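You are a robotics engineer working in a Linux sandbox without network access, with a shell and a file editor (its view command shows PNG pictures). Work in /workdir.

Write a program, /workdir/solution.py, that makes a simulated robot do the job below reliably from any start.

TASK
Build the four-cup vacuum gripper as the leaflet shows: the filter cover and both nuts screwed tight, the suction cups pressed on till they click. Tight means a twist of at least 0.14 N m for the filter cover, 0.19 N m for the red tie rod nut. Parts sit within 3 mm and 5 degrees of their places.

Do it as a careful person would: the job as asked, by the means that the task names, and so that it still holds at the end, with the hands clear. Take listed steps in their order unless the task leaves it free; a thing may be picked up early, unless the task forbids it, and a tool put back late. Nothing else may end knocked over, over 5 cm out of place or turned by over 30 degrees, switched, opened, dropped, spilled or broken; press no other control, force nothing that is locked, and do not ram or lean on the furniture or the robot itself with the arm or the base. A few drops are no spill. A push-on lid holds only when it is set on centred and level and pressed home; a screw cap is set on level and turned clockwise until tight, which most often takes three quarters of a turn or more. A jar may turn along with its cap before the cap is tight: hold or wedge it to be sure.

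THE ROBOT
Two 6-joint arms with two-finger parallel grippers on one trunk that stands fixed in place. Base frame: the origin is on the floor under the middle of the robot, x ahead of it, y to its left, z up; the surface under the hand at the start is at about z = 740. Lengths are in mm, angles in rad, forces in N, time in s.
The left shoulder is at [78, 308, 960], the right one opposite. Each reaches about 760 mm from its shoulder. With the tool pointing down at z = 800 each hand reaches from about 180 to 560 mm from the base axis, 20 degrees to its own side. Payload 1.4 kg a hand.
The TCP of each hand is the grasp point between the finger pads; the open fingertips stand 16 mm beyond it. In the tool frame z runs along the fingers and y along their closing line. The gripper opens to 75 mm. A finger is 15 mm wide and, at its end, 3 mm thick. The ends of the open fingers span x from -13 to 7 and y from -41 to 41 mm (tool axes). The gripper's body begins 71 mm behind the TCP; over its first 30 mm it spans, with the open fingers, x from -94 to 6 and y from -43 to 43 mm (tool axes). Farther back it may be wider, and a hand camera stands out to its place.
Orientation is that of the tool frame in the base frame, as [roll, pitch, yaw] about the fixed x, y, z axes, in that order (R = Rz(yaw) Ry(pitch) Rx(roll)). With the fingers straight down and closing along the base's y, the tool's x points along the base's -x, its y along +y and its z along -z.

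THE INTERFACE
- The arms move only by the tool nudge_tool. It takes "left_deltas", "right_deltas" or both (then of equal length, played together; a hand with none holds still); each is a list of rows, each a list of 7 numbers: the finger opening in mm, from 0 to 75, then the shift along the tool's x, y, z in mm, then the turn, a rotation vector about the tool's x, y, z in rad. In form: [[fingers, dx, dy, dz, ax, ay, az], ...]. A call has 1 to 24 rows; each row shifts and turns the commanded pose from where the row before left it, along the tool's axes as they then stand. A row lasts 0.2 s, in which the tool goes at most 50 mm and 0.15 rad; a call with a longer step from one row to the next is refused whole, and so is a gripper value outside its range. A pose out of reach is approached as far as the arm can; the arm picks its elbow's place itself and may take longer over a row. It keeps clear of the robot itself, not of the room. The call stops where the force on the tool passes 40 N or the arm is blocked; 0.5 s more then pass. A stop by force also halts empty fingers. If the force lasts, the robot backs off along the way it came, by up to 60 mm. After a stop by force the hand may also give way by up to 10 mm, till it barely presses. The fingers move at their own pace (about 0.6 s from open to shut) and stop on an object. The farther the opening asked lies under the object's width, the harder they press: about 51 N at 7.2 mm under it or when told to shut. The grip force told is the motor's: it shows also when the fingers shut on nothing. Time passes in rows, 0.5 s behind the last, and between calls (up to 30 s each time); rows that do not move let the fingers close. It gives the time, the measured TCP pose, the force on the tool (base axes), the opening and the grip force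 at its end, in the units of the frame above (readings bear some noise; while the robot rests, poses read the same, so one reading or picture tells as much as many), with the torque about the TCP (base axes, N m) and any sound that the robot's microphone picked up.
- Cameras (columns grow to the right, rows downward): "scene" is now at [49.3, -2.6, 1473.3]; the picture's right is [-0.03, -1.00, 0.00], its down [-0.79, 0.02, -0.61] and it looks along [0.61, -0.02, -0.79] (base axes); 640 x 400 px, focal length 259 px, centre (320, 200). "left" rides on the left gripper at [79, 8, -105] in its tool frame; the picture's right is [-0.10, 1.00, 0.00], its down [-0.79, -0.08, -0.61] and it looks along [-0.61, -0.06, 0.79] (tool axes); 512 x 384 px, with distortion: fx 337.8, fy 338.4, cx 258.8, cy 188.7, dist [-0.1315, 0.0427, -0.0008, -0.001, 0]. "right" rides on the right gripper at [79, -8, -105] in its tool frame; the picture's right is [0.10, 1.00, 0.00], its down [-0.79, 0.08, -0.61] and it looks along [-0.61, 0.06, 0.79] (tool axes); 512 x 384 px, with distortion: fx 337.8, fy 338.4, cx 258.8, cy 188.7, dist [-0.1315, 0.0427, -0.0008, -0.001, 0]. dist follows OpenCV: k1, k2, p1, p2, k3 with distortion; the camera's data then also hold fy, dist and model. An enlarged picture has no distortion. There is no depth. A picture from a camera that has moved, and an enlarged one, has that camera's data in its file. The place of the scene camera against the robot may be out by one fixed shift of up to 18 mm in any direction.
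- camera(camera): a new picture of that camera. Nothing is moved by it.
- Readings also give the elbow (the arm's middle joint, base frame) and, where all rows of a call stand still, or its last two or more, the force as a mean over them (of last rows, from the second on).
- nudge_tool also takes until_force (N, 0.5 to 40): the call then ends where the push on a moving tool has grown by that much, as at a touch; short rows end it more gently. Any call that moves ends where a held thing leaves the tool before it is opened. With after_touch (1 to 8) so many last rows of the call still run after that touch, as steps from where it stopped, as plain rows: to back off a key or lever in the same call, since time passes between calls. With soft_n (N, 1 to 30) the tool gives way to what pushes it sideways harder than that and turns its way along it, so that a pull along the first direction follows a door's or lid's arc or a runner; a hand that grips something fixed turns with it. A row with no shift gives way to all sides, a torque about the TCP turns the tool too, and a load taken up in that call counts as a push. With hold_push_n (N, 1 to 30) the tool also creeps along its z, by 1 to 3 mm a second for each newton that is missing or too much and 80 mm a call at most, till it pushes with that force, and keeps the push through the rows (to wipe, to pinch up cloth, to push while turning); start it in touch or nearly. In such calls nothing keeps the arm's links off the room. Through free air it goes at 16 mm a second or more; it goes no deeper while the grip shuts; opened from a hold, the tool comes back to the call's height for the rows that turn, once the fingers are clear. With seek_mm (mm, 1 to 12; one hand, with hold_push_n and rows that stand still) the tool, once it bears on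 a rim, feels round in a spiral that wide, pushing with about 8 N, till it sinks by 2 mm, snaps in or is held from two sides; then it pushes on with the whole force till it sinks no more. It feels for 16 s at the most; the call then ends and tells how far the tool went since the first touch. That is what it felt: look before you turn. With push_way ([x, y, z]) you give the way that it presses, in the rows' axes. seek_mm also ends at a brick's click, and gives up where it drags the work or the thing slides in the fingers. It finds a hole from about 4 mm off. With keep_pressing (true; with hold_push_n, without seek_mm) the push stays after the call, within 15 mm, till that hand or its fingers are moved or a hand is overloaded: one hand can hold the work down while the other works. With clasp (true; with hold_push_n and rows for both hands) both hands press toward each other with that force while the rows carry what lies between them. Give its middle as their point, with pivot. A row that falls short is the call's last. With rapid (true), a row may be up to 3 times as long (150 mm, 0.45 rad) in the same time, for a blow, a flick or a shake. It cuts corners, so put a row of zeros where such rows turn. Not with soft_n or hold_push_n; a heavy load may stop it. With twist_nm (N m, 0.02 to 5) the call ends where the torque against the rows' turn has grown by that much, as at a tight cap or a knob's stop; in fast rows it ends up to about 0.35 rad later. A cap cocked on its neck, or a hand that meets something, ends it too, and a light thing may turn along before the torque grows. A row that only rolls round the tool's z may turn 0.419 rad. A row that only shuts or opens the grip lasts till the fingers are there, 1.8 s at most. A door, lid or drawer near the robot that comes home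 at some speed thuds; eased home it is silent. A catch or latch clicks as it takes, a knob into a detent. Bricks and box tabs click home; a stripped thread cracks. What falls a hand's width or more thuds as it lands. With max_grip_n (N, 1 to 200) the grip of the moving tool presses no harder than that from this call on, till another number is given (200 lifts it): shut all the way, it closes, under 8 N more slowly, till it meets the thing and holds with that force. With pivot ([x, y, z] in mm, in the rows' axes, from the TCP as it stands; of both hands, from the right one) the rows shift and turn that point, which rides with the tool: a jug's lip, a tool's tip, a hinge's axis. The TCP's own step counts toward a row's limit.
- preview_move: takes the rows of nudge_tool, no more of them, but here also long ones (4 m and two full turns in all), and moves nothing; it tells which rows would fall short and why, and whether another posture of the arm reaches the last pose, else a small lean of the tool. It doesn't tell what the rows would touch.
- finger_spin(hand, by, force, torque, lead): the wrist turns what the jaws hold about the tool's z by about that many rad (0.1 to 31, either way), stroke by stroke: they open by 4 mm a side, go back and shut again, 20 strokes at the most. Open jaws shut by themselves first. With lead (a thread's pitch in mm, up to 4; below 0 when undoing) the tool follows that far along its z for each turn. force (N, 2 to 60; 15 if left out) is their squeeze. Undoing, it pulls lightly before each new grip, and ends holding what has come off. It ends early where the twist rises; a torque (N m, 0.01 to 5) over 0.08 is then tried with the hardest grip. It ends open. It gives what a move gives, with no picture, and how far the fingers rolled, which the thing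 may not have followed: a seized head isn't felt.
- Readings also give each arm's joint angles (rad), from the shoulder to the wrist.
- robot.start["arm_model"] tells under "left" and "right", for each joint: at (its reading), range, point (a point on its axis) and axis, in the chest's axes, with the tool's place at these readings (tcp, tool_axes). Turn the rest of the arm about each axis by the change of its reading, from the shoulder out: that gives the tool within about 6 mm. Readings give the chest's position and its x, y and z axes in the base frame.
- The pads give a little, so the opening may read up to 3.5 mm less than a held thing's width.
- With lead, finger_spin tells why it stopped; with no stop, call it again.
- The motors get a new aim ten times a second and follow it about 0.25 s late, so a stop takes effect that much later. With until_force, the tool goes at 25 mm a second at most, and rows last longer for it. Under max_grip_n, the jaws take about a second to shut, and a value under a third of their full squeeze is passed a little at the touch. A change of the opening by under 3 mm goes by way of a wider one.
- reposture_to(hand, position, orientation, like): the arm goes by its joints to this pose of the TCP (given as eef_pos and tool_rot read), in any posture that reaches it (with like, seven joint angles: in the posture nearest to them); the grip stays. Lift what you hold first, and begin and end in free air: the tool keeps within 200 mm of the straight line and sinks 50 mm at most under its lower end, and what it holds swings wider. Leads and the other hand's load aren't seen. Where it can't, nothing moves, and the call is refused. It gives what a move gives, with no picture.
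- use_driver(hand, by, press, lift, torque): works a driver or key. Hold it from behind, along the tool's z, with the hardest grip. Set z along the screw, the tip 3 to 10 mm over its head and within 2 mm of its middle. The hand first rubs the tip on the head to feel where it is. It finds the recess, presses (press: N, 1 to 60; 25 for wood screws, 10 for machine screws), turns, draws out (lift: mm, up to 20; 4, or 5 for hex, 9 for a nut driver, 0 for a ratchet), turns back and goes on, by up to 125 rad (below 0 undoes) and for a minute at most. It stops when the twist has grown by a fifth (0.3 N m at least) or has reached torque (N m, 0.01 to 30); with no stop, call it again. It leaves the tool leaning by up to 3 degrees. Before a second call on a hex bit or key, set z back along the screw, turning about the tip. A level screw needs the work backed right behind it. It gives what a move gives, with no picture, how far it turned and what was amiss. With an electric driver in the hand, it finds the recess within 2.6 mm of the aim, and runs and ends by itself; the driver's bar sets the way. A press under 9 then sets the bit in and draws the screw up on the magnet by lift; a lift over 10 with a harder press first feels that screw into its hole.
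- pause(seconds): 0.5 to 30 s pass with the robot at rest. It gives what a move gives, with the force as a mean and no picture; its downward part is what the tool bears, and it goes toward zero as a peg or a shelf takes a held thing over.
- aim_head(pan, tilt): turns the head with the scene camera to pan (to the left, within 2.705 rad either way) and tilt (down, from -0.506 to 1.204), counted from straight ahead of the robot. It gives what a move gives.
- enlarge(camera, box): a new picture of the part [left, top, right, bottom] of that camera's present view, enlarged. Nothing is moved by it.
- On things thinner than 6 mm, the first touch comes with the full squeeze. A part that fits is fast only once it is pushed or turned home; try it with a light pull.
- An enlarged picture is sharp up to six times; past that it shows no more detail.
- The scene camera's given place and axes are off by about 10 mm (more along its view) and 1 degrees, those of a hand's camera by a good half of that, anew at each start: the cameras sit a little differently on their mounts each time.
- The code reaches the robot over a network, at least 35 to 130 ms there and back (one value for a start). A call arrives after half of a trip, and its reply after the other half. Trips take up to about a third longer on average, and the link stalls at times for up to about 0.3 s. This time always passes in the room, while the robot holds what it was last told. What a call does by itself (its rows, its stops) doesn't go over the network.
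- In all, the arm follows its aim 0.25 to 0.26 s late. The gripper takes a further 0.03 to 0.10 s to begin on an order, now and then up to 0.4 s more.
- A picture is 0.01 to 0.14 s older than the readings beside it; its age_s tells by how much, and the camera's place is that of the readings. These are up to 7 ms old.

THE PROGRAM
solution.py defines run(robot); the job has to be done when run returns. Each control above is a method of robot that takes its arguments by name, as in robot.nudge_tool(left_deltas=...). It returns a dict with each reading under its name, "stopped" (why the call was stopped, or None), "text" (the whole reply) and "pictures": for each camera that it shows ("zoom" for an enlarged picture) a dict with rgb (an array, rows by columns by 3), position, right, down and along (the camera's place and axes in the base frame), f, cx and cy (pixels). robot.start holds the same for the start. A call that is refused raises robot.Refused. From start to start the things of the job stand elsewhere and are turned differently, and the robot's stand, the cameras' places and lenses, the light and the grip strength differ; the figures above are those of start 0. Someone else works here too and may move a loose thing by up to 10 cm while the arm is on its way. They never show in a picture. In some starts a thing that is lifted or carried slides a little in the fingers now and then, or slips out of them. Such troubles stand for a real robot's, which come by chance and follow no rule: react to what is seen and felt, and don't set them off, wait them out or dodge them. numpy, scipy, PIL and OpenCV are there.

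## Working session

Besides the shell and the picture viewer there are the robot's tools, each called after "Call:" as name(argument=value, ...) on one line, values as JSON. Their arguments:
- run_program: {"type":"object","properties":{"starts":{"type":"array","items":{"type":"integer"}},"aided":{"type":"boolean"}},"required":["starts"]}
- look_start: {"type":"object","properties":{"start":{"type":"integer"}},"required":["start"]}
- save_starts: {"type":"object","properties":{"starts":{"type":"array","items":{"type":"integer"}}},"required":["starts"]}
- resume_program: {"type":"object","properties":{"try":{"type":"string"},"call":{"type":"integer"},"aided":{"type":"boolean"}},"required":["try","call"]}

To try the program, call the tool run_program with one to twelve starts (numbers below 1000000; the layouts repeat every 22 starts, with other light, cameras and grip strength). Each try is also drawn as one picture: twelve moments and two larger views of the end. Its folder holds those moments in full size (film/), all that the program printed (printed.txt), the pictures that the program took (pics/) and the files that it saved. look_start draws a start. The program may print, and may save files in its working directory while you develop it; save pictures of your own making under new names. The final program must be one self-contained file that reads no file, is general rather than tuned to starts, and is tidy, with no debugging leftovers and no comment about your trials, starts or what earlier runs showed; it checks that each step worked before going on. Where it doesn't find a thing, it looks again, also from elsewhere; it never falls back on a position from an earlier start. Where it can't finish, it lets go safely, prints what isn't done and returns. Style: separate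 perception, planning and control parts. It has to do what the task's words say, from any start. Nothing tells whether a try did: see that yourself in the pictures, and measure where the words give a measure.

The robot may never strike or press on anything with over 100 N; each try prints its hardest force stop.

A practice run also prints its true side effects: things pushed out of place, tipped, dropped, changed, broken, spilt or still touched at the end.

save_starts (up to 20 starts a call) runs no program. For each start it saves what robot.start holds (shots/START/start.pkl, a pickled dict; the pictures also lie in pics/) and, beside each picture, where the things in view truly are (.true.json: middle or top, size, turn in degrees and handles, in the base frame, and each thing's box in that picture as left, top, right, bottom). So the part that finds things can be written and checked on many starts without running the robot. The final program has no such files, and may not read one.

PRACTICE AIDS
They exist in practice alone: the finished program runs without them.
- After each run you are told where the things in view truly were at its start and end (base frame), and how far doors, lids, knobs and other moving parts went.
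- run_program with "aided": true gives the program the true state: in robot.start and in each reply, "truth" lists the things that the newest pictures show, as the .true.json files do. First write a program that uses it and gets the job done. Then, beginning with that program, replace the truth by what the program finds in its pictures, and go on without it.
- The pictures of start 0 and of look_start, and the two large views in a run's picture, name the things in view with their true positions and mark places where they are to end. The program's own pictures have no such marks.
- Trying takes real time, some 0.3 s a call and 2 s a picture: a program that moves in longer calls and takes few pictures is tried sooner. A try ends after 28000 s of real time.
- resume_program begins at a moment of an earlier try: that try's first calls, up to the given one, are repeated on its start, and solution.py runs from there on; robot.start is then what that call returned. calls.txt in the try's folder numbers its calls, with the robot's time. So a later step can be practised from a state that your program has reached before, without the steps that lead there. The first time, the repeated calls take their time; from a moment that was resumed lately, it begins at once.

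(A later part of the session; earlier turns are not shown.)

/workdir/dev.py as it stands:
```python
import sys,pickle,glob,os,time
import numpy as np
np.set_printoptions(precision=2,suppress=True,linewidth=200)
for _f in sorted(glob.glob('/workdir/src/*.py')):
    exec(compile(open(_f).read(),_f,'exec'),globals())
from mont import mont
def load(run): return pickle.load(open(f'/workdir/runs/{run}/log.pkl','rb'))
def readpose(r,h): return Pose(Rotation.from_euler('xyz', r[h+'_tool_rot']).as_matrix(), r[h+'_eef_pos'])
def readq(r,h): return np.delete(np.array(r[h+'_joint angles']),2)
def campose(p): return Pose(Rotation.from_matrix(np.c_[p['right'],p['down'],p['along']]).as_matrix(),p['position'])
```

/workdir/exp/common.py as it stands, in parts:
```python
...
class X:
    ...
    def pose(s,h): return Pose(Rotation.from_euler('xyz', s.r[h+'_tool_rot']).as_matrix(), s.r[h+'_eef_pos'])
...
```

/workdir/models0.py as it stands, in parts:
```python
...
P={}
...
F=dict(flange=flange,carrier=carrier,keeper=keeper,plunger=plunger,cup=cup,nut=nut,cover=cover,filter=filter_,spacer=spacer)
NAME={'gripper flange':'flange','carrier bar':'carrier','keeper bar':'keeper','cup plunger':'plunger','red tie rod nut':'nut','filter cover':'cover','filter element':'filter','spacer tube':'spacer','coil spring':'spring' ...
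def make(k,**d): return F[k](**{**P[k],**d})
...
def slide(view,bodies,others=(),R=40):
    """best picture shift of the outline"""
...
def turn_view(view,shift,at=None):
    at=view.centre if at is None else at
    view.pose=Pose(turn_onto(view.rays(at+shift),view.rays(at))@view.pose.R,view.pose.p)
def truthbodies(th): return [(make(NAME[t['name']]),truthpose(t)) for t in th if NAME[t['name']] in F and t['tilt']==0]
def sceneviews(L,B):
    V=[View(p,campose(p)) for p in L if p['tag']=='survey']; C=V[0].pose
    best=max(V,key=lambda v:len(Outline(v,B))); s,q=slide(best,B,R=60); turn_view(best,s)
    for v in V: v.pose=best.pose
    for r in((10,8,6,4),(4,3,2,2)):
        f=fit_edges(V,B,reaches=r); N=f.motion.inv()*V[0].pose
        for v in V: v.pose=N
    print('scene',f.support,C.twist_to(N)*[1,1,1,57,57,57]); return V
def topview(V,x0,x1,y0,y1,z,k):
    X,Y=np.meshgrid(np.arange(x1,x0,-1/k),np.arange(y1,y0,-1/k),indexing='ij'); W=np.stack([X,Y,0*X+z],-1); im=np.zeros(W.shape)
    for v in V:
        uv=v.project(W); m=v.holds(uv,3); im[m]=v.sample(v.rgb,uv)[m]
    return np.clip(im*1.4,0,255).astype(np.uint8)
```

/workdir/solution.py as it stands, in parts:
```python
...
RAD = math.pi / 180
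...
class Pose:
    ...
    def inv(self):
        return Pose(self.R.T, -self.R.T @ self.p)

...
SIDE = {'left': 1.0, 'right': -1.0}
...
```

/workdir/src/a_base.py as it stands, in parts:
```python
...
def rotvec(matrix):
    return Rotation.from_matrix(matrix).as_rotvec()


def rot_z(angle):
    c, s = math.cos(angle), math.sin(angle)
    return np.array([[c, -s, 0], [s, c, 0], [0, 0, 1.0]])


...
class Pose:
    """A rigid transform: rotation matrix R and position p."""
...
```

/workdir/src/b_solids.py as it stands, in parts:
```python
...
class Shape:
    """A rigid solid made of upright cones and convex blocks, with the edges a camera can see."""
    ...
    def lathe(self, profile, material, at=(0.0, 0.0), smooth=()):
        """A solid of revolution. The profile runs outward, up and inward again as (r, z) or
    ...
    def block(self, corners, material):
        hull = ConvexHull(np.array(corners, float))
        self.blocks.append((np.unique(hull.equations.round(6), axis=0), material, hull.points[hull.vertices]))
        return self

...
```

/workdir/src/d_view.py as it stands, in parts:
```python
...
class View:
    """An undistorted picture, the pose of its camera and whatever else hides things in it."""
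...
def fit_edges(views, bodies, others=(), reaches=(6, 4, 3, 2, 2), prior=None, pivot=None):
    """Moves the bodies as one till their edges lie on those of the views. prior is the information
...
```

View /workdir/tmp/a.png

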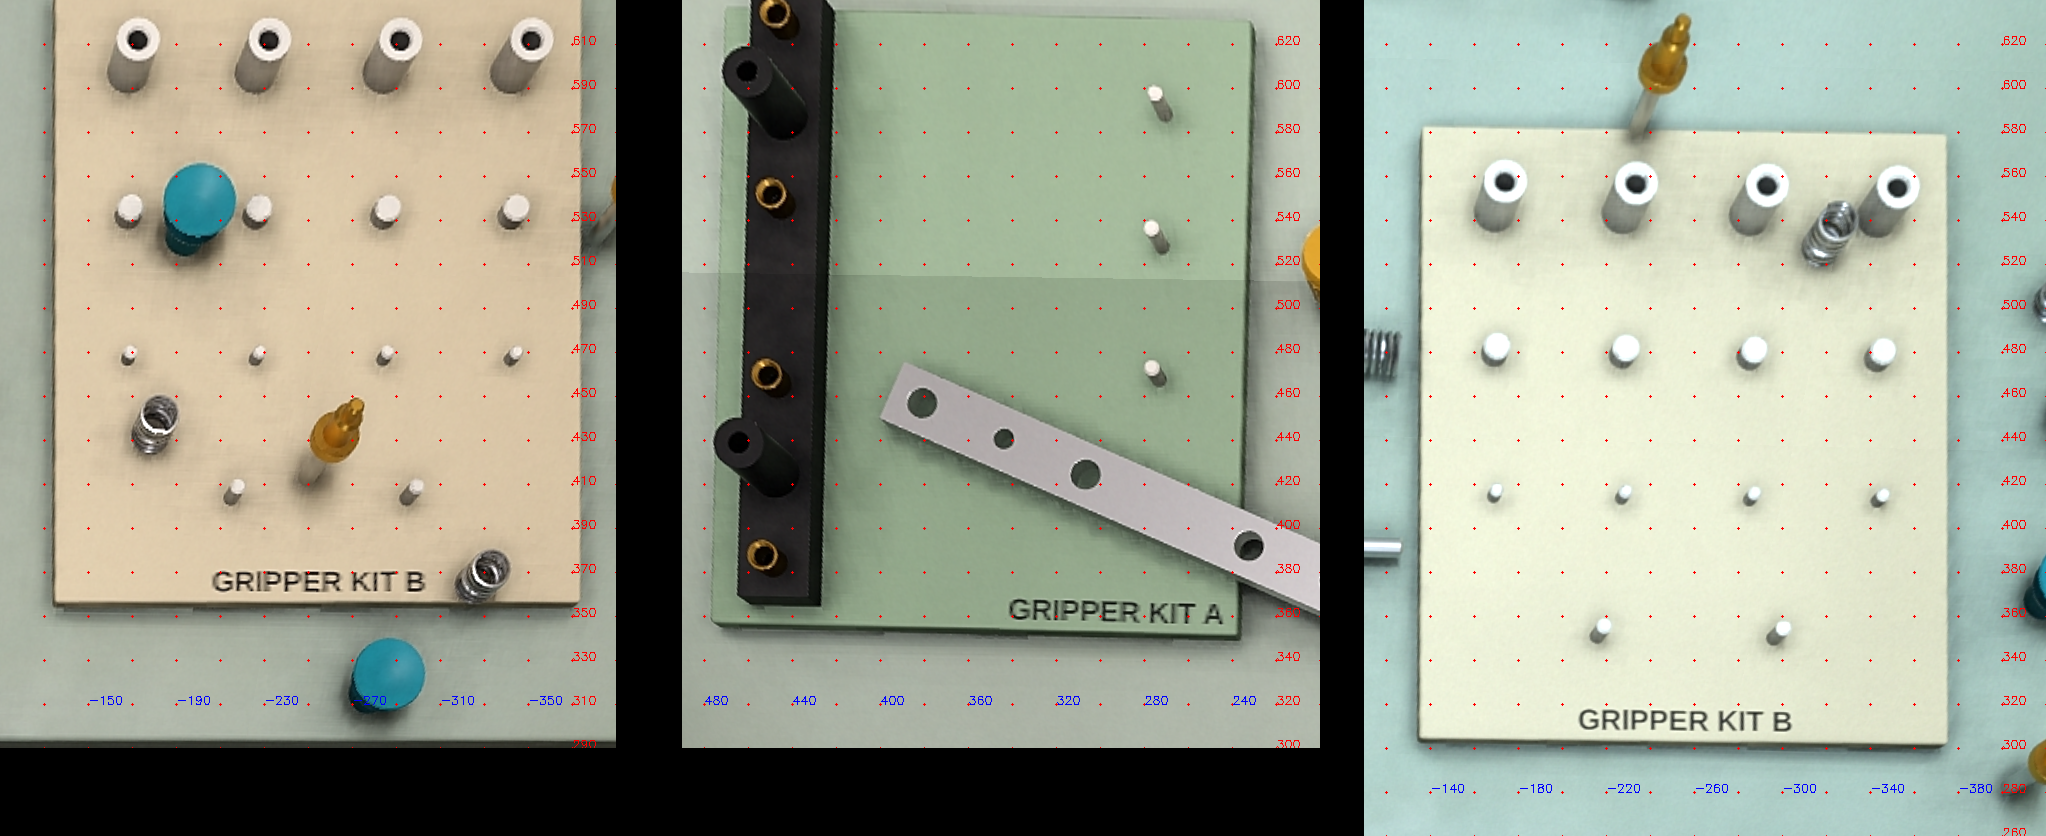

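```bash
cd /workdir; cat >> models0.py <<'EOF'
P['boardB']=dict(L=280,W=240,t=8,y1=29,y2=87,xs=100,sr=9.5,sh=26,si=4.5,xp=35,pr=6,ph=13,xc=-30,cr=3,ch=14,xn=-92,yn=40,nr=3.3,nh=18)
def boardB(L,W,t,y1,y2,xs,sr,sh,si,xp,pr,ph,xc,cr,ch,xn,yn,nr,nh):
    s=Shape().box(L,W,0,t,BOARD)
    for y in(-y2,-y1,y1,y2):
        s.lathe([(sr,t),(sr,sh),(si,sh),(0,sh,HOLE)],WHITE,(xs,y)).lathe([(pr,t),(pr,ph),(0,ph)],WHITE,(xp,y)).lathe([(cr,t),(cr,ch),(0,ch)],WHITE,(xc,y))
    for y in(-yn,yn): s.lathe([(nr,t),(nr,nh),(0,nh)],WHITE,(xn,y))
    return s
P['boardA']=dict(L=280,W=240,t=8,y=-80,x1=100,x2=40,x3=-20,r=3.3,h=22,h3=18)
def boardA(L,W,t,y,x1,x2,x3,r,h,h3):
    s=Shape().box(L,W,0,t,BOARD)
    for x,hh in((x1,h),(x2,h),(x3,h3)): s.lathe([(r,t),(r,hh),(0,hh)],WHITE,(x,y))
    return s
F.update(boardA=boardA,boardB=boardB)
def nominal_cam(h):
    s=SIDE[h]; return Pose(Rotation.from_matrix(np.array([[-.097*s,.995,0],[-.787,-.077*s,-.612],[-.609,-.06*s,.791]]).T).as_matrix(),(79,8*s,-105))
def rough_hand(w,m=4):
    s=Shape()
    for k in(-1,1):
        sec=lambda z,x0,t:[(x,k*y,z) for x in(x0-m,6+m) for y in(w/2-m,w/2+t+m)]
        s.block(sec(16+m,-4,3)+sec(-10,-28,7),BLACK).block(sec(-10,-28,7)+sec(-55,-70,25)+sec(-75,-85,25),BLACK)
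    s.block([(x,y,z) for x in(-94,8) for y in(-65,65) for z in(-56,-100)],BLACK)
    return s
def find_board(V,kind,B):
    # coarse search round the expected place
    best=None
    if kind=='boardB': test=lambda c:(c[...,0]-c[...,1]>0.0*c[...,1])&(c[...,0]-c[...,2]>.10*c[...,0])&(c[...,2]>.5*c[...,0])
    else: test=lambda c:(c[...,1]-c[...,2]>.16*c[...,1])&(c[...,1]>c[...,0]*1.1)
    im=topview(V,200,800,-620,760,748,.5).astype(float); t=np.median(im[im.sum(2)>0],0); im=im/t*[160,175,155]
    m=cv2.morphologyEx(test(cv2.GaussianBlur(im,(0,0),1)).astype(np.uint8),cv2.MORPH_OPEN,np.ones((3,3))).astype(np.float32)
    for a in np.arange(-40,41,1.):
        K=np.zeros((201,201),np.float32); cv2.fillConvexPoly(K,np.round(cv2.boxPoints(((100,100),(120,140),-a))).astype(np.int32),1)
        S=cv2.filter2D(m,-1,K,borderType=cv2.BORDER_CONSTANT); j=np.unravel_index(S.argmax(),S.shape)
        if best is None or S.max()>best[0]: best=(S.max(),Pose(rot_z(a*RAD),(800-2*j[0],760-2*j[1],740)))
    T=best[1]; sh=make(kind)
    f=fit_edges(V,[(sh,T)],B,reaches=(8,6,4,3,2,2),prior=np.diag([1e-3,1e-3,1e4,1e8,1e8,10])); T=f.motion*T
    print(kind,T.p,T.yaw/RAD,f.support); return sh,T
EOF
cat > tmp/m3.py <<'EOF'
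from models0 import *
run=sys.argv[1]
L=load(run); th=L[0]['truth']; B=truthbodies(th); names=[NAME[t['name']] for t in th if NAME[t['name']] in F and t['tilt']==0]
V=sceneviews(L,B)
for k in('boardA','boardB'): B.append(find_board(V,k,B)); names.append(k)
res=[]; last={}
for i,p in enumerate(L):
    if p['tag']!='cal': continue
    h=p['cam']; T=readpose(p['read'],h); N=nominal_cam(h); best=None
    for roll in (0,-.05,.05):
        v=View(p,T*N*Pose(rot_z(roll)),None,[(rough_hand(75),N.inv())])
        s,q=slide(v,B,R=45)
        if best is None or q>best[0]: best=(q,s,v)
    q,s,v=best; turn_view(v,s)
    f=fit_edges([v],B,reaches=(8,8,6,5,4,3,2,2),pivot=v.pose.p+250*v.pose.axis); v.pose=f.motion.inv()*v.pose
    E=T.inv()*v.pose*N.inv()
    print(i,h,readq(p['read'],h),'s %.2f n %d'%(f.support,f.count),E.p,rotvec(E.R)/RAD)
    res.append((i,v.pose.R,v.pose.p,f.support,f.count))
pickle.dump((res,names,[(T.R,T.p) for _,T in B]),open(f'tmp/cal_{run}.pkl','wb'))
EOF
./py tmp/m3.py 007_start5 > tmp/o5.txt & ./py tmp/m3.py 007_start7 > tmp/o7.txt; wait; ./py tmp/m3.py 007_start3 > tmp/o3.txt; head -50 tmp/o3.txt; sed -n '1,10p;41,48p' tmp/o5.txt;  sed -n '1,10p;41,48p' tmp/o7.txt
```

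```text
scene 0.7233060651833814 [ 7.72  4.57 -0.8   0.13 -0.86 -0.06]
boardA [494.74 354.66 740.  ] -1.3043035209541067 0.7370327184200018
boardB [ 496.79 -254.86  740.  ] -0.011708942879659928 0.7332254557216351
22 right [ 0.12  0.18  1.85  1.1   1.58 -0.01] s 0.55 n 782 [-5.2   6.97  0.35] [-1.25 -5.55  2.87]
23 right [-0.13  0.03  1.93  1.18  1.57 -1.31] s 0.74 n 660 [-0.06  8.11  4.16] [ 5.32 -1.66  2.58]
24 right [0.96 0.6  1.17 1.37 1.57 0.8 ] s 0.57 n 960 [-0.38 17.92 -0.32] [-5.56 -3.46  1.45]
25 right [ 0.6   0.16  1.89  0.81  1.13 -0.95] s 0.72 n 777 [-16.9   14.11   2.58] [ 4.22 -2.34  0.47]
26 right [ 0.01  0.12  2.06  0.95  1.56 -0.  ] s 0.74 n 709 [-7.08  7.54  3.28] [-0.35 -5.43  2.47]
27 right [ 0.88 -0.2   2.23  0.53  1.59  0.04] s 0.59 n 1374 [-7.52 24.77 -3.36] [-0.88 -7.29  2.6 ]
28 right [ 0.68  0.64  1.21  1.29  1.58 -1.2 ] s 0.52 n 789 [-11.88   5.18   1.88] [ 3.29 -3.42  2.33]
29 right [ 0.19  0.44  1.61  1.09  1.   -1.57] s 0.50 n 1174 [-2.32  4.47  0.87] [ 2.54 -1.54  0.32]
30 right [ 0.63  0.5   1.54  1.1   1.57 -0.3 ] s 0.81 n 507 [-13.65  17.51   6.18] [ 1.34 -5.36  2.71]
31 right [ 0.93  0.26  1.75  0.5   1.49 -0.11] s 0.52 n 973 [-4.82 25.52 -0.54] [ 0.55 -8.43  2.  ]
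32 right [0.3  0.17 1.92 1.05 1.57 0.87] s 0.62 n 869 [-3.87 14.72  2.28] [-4.28 -4.32  2.38]
33 right [0.67 0.15 1.84 1.15 1.57 0.01] s 0.73 n 752 [-11.56  20.93   5.35] [-0.24 -5.66  2.85]
34 right [0.5  0.95 0.78 1.42 1.57 1.12] s 0.47 n 1204 [-0.23 14.99 -1.96] [-8.58 -5.73 -0.  ]
35 right [0.07 0.55 1.46 1.12 1.57 0.01] s 0.67 n 728 [-5.34  8.34  4.14] [-0.08 -5.85  2.82]
36 right [ 0.67  0.12  1.83  1.19  1.57 -0.27] s 0.79 n 665 [-14.03  20.33   5.28] [ 1.32 -5.45  2.75]
37 right [ 0.91  0.69  1.18  1.27  1.57 -0.01] s 0.75 n 652 [-15.36  27.26   5.41] [ 0.11 -5.17  2.59]
38 right [0.56 0.52 1.48 1.15 1.57 0.  ] s 0.69 n 963 [-10.53  18.46   4.06] [-0.49 -5.02  2.79]
39 right [0.05 0.31 1.8  1.03 1.57 0.  ] s 0.53 n 902 [-5.62  1.96  1.58] [-2.02 -5.42  2.55]
40 right [-0.09  0.07  1.88  1.18  1.57  0.  ] s 0.78 n 754 [-6.66  5.63  3.  ] [-0.26 -5.76  2.52]
41 right [ 0.55  0.86  0.84  1.44  1.56 -0.01] s 0.53 n 1260 [-8.91 15.18  2.07] [-1.64 -5.31  1.96]
42 right [ 0.13 -0.01  2.1   1.05  1.57  0.94] s 0.82 n 625 [-4.53 10.69  1.65] [-4.85 -4.01  2.6 ]
43 right [0.94 0.5  1.42 1.22 1.57 0.  ] s 0.74 n 585 [-15.78  27.02   4.75] [ 0.17 -5.25  2.81]
44 right [-0.16  0.39  1.51  1.23  1.58  0.01] s 0.75 n 668 [-5.84  0.55  5.16] [-0.66 -5.9   2.67]
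45 right [-0.27  0.65  1.37  1.24  0.83 -1.73] s 0.69 n 1533 [ 0.22 11.56 -1.51] [ 3.45  1.27 -1.43]
46 right [0.38 0.05 2.02 1.06 1.56 0.34] s 0.78 n 557 [-6.09 16.27  3.06] [-2.08 -5.49  2.81]
47 right [0.11 0.13 2.05 0.96 1.57 0.01] s 0.53 n 769 [-5.82  5.82  0.25] [-1.81 -5.23  2.48]
48 right [ 0.54  0.42  1.43  1.28  1.57 -0.78] s 0.76 n 717 [-15.48  14.75   4.58] [ 3.86 -3.61  2.87]
49 right [ 0.19  0.36  1.67  1.11  1.57 -0.17] s 0.70 n 869 [-5.84 11.58  5.07] [ 0.66 -5.91  2.45]
50 right [ 0.26  0.51  1.57  1.46  1.67 -0.24] s 0.56 n 358 [-16.66   9.57   0.54] [-0.51 -1.16  3.32]
51 right [ 0.31 -0.37  2.47  0.62  1.57 -0.01] s 0.72 n 1252 [-11.21  13.58  -3.98] [-0.12 -5.74  2.62]
52 right [-0.06  0.58  1.38  1.2   1.57  0.76] s 0.73 n 634 [-8.05  6.09  3.42] [-4.2  -5.13  2.66]
53 right [0.31 0.5  1.41 1.23 1.57 0.  ] s 0.45 n 928 [-9.06  4.17 -2.66] [-2.49 -4.69  2.38]
54 right [-0.25  0.17  1.83  1.14  1.57 -0.62] s 0.77 n 559 [-2.15  2.    4.73] [ 2.88 -4.59  2.62]
55 right [ 0.7   0.7   1.15  1.28  1.57 -1.77] s 0.53 n 655 [ -6.1  -10.55  -1.93] [ 1.15 -2.37  1.93]
56 right [ 1.02 -0.1   2.43  0.03  1.57 -0.  ] s 0.49 n 1078 [-11.41  17.19 -11.06] [-2.15 -6.96  1.82]
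57 right [-0.13  0.66  1.32  1.16  1.57  0.01] s 0.68 n 671 [-3.39  2.41  3.73] [-0.05 -6.2   2.95]
68 left [0.15 0.15 1.91 1.07 1.58 1.19] s 0.78 n 769 [0.07 4.48 0.77] [-0.7   1.81 -1.87]
69 left [ 0.36  0.15  1.85  1.15  1.57 -1.36] s 0.73 n 786 [ 2.21 -3.16  5.85] [ 0.45 -2.09 -2.77]
70 left [ 0.2   0.56  1.4   1.17  1.57 -0.01] s 0.73 n 998 [ 2.17  2.77 -0.4 ] [ 1.56  1.03 -1.93]
71 left [-0.12  0.29  1.85  1.03  1.55  0.95] s 0.78 n 935 [ 1.22  1.3  -2.9 ] [-0.16  2.63 -2.15]
72 left [ 0.56  0.27  1.82  1.05  1.56 -1.07] s 0.76 n 551 [ 6.07 -2.06  1.24] [ 1.48 -0.77 -2.32]
73 left [ 0.49  0.19  1.8   1.19  1.57 -0.  ] s 0.81 n 620 [5.53 4.07 2.81] [ 0.97  0.57 -2.05]
74 left [ 0.35  0.48  1.46  1.2   1.57 -0.  ] s 0.71 n 1094 [2.52 3.92 0.29] [ 1.2   0.99 -2.13]
75 left [ 0.84  0.77  1.05  1.32  1.57 -0.75] s 0.70 n 547 [9.   2.91 4.83] [ 2.39  0.28 -2.27]
76 left [-0.21  0.17  1.78  1.2   1.58 -1.4 ] s 0.74 n 960 [-3.41 -1.32  3.06] [ 0.88 -2.62 -2.35]
77 left [ 0.08 -0.22  2.42  0.38  1.9   0.49] s 0.75 n 987 [3.68 4.2  2.7 ] [ 0.77  2.12 -1.46]
78 left [-0.24  0.23  1.75  1.14  1.58 -0.81] s 0.76 n 1004 [-2.45 -1.57  3.13] [ 1.97 -1.69 -2.22]
scene 0.6902196346292334 [-13.94  -9.05   4.05  -0.    -0.03  -0.49]
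boardA [399.91 289.74 740.  ] -17.46403188357966 0.7002141585825218
boardB [ 397.21 -355.13  740.  ] -0.04917783296168911 0.7383695954597618
22 right [ 0.41  0.4   1.63  1.38  1.59 -0.04] s 0.75 n 658 [ 2.72 -2.76 -0.69] [0.67 2.5  1.91]
23 right [ 0.16  0.21  1.76  1.17  1.57 -0.27] s 0.74 n 687 [6.44 2.7  1.31] [0.36 2.55 1.93]
24 right [-0.16  0.71  1.05  1.38  1.57 -0.  ] s 0.75 n 687 [ 5.74  4.56 -0.48] [0.3  2.   1.74]
25 right [ 0.12  0.03  2.    1.11  1.57 -0.14] s 0.74 n 695 [5.1  1.96 1.31] [0.37 2.58 2.01]
26 right [ 0.98  0.72  0.98  1.45  1.57 -0.  ] s 0.74 n 770 [ 7.51 -7.47  3.22] [1.17 3.32 1.49]
27 right [ 0.81 -0.51  2.45  0.62  1.58  0.01] s 0.75 n 1098 [12.1  -7.22  7.01] [0.99 3.11 1.22]
28 right [ 0.36  0.46  1.38  1.3   1.57 -0.78] s 0.77 n 776 [ 5.64 -1.07  1.86] [-1.46  3.06  1.45]
69 left [-0.18 -0.56  2.44  0.73  1.34 -0.37] s 0.71 n 1286 [ 5.21 -0.84  0.33] [-1.12 -0.44  3.24]
70 left [ 0.55  0.15  1.92  1.07  1.57 -0.67] s 0.71 n 694 [0.61 0.82 2.05] [-1.53  0.16  3.22]
71 left [-0.12  0.33  1.69  0.77  1.76  0.45] s 0.66 n 344 [ 8.42 -0.03 -4.35] [-0.54 -0.91  3.35]
72 left [0.63 0.83 0.98 1.39 1.57 0.  ] s 0.66 n 748 [ 1.88 -2.35  3.16] [-1.66 -0.84  3.33]
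73 left [-0.31  0.81  0.89  1.46  1.58  0.13] s 0.73 n 445 [12.08  4.68  4.25] [ 0.34 -2.48  2.59]
74 left [-0.14  0.34  1.76  1.04  1.57 -0.59] s 0.72 n 791 [ 4.86 -1.11  3.08] [-1.08 -0.76  3.16]
75 left [ 0.3  -0.04  2.    1.18  1.57 -0.01] s 0.74 n 946 [3.51 0.24 2.92] [-1.15 -0.94  3.35]
76 left [-0.32  0.13  1.87  1.14  1.58  0.  ] s 0.74 n 882 [6.72 2.1  6.39] [ 0.54 -1.31  3.23]
scene 0.33279015095570935 [19.88 -5.82 -2.8  -0.29  0.93 -0.34]
boardA [480.62 356.57 740.  ] 0.20014009143017303 0.603548464519066
boardB [258.83 -89.58 740.  ] -40.18155380483231 0.057476657276440385
26 right [0.54 0.62 1.33 1.02 1.85 1.02] s 0.54 n 334 [5.96 7.02 5.31] [ 0.44 -3.54  1.08]
27 right [ 0.17 -0.47  2.44  0.64  1.42 -0.24] s 0.56 n 1581 [3.52 6.28 3.14] [0.6  0.02 2.05]
28 right [ 0.6   0.11  1.89  1.03  1.46 -0.77] s 0.46 n 1030 [5.41 7.08 4.34] [1.01 0.58 2.19]
29 right [0.12 0.92 0.8  1.42 1.57 1.54] s 0.45 n 66 [-3.81 -5.2  -1.25] [-2.04  2.46 -1.27]
30 right [-0.22  0.49  1.58  1.07  1.57  0.09] s 0.78 n 117 [2.96 6.47 2.62] [ 0.15 -0.63  2.  ]
31 right [-0.07  0.53  1.28  1.17  1.57  0.  ] s 0.87 n 33 [-7.29 -0.84 22.74] [-2.75  0.37  1.06]
32 right [0.3  0.22 1.78 1.15 1.57 0.56] s 0.30 n 616 [ 7.11  7.96 -3.56] [ 2.03 -1.23  2.51]
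73 left [0.59 0.15 1.83 1.16 1.56 0.29] s 0.53 n 1250 [ 0.13  3.19 -0.89] [ 1.01  0.43 -0.66]
74 left [-0.44  0.64  1.21  1.36  1.59 -0.21] s 0.65 n 809 [ 0.02 -0.51 -6.6 ] [ 1.32 -0.3  -1.26]
75 left [ 0.03  0.51  1.43  1.2   1.57 -0.58] s 0.67 n 1219 [-0.61  1.89 -3.24] [ 1.81 -0.23 -1.24]
76 left [0.49 0.51 1.31 1.32 1.57 0.  ] s 0.52 n 1464 [-1.32  1.84 -5.04] [ 1.08  1.25 -0.72]
77 left [0.25 0.88 0.81 1.47 1.26 1.52] s 0.61 n 778 [-3.79  0.78 -3.03] [-0.58  1.18 -1.07]
78 left [0.12 0.26 1.72 1.17 1.57 0.  ] s 0.52 n 1078 [ 2.27 -5.23  2.07] [-0.05 -0.27 -0.87]
79 left [-0.43 -0.27  2.22  1.16  1.19 -1.5 ] s 0.63 n 1589 [-5.    1.84 -3.5 ] [ 1.25 -1.16 -1.09]
80 left [ 0.32  0.01  2.01  1.11  1.56 -0.5 ] s 0.55 n 969 [-0.2   0.12 -1.91] [ 1.75 -0.4  -1.29]
```

```bash
cd /workdir; ls -la . src exp tmp runs | head -120; wc -l src/*.py *.py exp/*.py
```

```text
.:
total 72
drwxr-xr-x  9 agent agent  4096 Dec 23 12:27 .
drwxr-xr-x 22 root  root   4096 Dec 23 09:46 ..
-rw-r--r--  1 agent agent   604 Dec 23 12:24 dev.py
drwxr-xr-x  2 agent agent  4096 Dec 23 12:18 exp
-rwxr-xr-x  1 agent agent    44 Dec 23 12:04 mk.sh
-rw-r--r--  1 agent agent  8074 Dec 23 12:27 models0.py
-rw-r--r--  1 agent agent   569 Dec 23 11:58 mont.py
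drwxr-xr-x  2 agent agent  4096 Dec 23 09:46 pics
-rwxr-xr-x  1 agent agent   116 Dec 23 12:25 py
drwxr-xr-x 15 agent agent  4096 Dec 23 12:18 runs
drwxr-xr-x 22 agent agent  4096 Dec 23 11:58 shots
-rw-r--r--  1 agent agent 11299 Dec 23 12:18 solution.py
drwxr-xr-x  2 agent agent  4096 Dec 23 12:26 src
drwxr-xr-x  3 agent agent  4096 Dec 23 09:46 start0
drwxr-xr-x  2 agent agent  4096 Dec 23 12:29 tmp

exp:
total 24
drwxr-xr-x 2 agent agent 4096 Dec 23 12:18 .
drwxr-xr-x 9 agent agent 4096 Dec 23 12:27 ..
-rw-r--r-- 1 agent agent 3495 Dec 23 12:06 common.py
-rw-r--r-- 1 agent agent  709 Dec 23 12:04 e1.py
-rw-r--r-- 1 agent agent 1781 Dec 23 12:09 e2.py
-rw-r--r-- 1 agent agent 2130 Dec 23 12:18 e3.py

runs:
total 60
drwxr-xr-x 15 agent agent 4096 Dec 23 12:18 .
drwxr-xr-x  9 agent agent 4096 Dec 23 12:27 ..
drwxr-xr-x  4 agent agent 4096 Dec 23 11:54 001_start0
drwxr-xr-x  4 agent agent 4096 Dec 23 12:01 003_start0
drwxr-xr-x  4 agent agent 4096 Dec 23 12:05 004_start0
drwxr-xr-x  4 agent agent 4096 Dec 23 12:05 004_start1
drwxr-xr-x  4 agent agent 4096 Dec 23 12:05 004_start2
drwxr-xr-x  4 agent agent 4096 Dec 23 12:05 004_start3
drwxr-xr-x  4 agent agent 4096 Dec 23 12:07 005_start0
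drwxr-xr-x  4 agent agent 4096 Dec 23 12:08 005_start16
drwxr-xr-x  4 agent agent 4096 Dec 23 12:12 006_start0
drwxr-xr-x  4 agent agent 4096 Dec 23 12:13 006_start16
drwxr-xr-x  4 agent agent 4096 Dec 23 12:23 007_start3
drwxr-xr-x  4 agent agent 4096 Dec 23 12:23 007_start5
drwxr-xr-x  4 agent agent 4096 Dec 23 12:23 007_start7

src:
total 36
drwxr-xr-x 2 agent agent 4096 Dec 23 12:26 .
drwxr-xr-x 9 agent agent 4096 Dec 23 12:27 ..
-rw-r--r-- 1 agent agent 5711 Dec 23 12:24 a_base.py
-rw-r--r-- 1 agent agent 8271 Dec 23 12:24 b_solids.py
-rw-r--r-- 1 agent agent 8096 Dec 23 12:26 d_view.py

tmp:
total 12836
drwxr-xr-x 2 agent agent    4096 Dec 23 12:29 .
drwxr-xr-x 9 agent agent    4096 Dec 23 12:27 ..
-rw-r--r-- 1 agent agent 1430827 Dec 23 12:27 a.png
-rw-r--r-- 1 agent agent 1879384 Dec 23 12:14 b.png
-rw-r--r-- 1 agent agent   15079 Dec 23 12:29 cal_007_start3.pkl
-rw-r--r-- 1 agent agent   15080 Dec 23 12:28 cal_007_start5.pkl
-rw-r--r-- 1 agent agent   15071 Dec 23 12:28 cal_007_start7.pkl
-rw-r--r-- 1 agent agent    1645 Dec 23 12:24 fing.py
-rw-r--r-- 1 agent agent    1297 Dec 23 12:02 kin0.py
-rw-r--r-- 1 agent agent     869 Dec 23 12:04 kin1.py
-rw-r--r-- 1 agent agent     736 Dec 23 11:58 ls.py
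-rw-r--r-- 1 agent agent     501 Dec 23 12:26 m1.py
-rw-r--r-- 1 agent agent     614 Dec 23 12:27 m2.py
-rw-r--r-- 1 agent agent     977 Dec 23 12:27 m3.py
-rw-r--r-- 1 agent agent    7287 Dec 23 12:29 o3.txt
-rw-r--r-- 1 agent agent    7077 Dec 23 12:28 o5.txt
-rw-r--r-- 1 agent agent    7179 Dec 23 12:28 o7.txt
-rw-r--r-- 1 agent agent    1142 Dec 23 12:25 reg.py
-rw-r--r-- 1 agent agent 2634815 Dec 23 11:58 s0.png
-rw-r--r-- 1 agent agent 2641647 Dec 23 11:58 s1.png
-rw-r--r-- 1 agent agent 1862324 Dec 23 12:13 z0.png
-rw-r--r-- 1 agent agent 2569963 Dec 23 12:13 z16.png
  176 src/a_base.py
  166 src/b_solids.py
  157 src/d_view.py
   10 dev.py
  124 models0.py
   12 mont.py
  285 solution.py
   73 exp/common.py
   13 exp/e1.py
   37 exp/e2.py
   37 exp/e3.py
 1090 total
```

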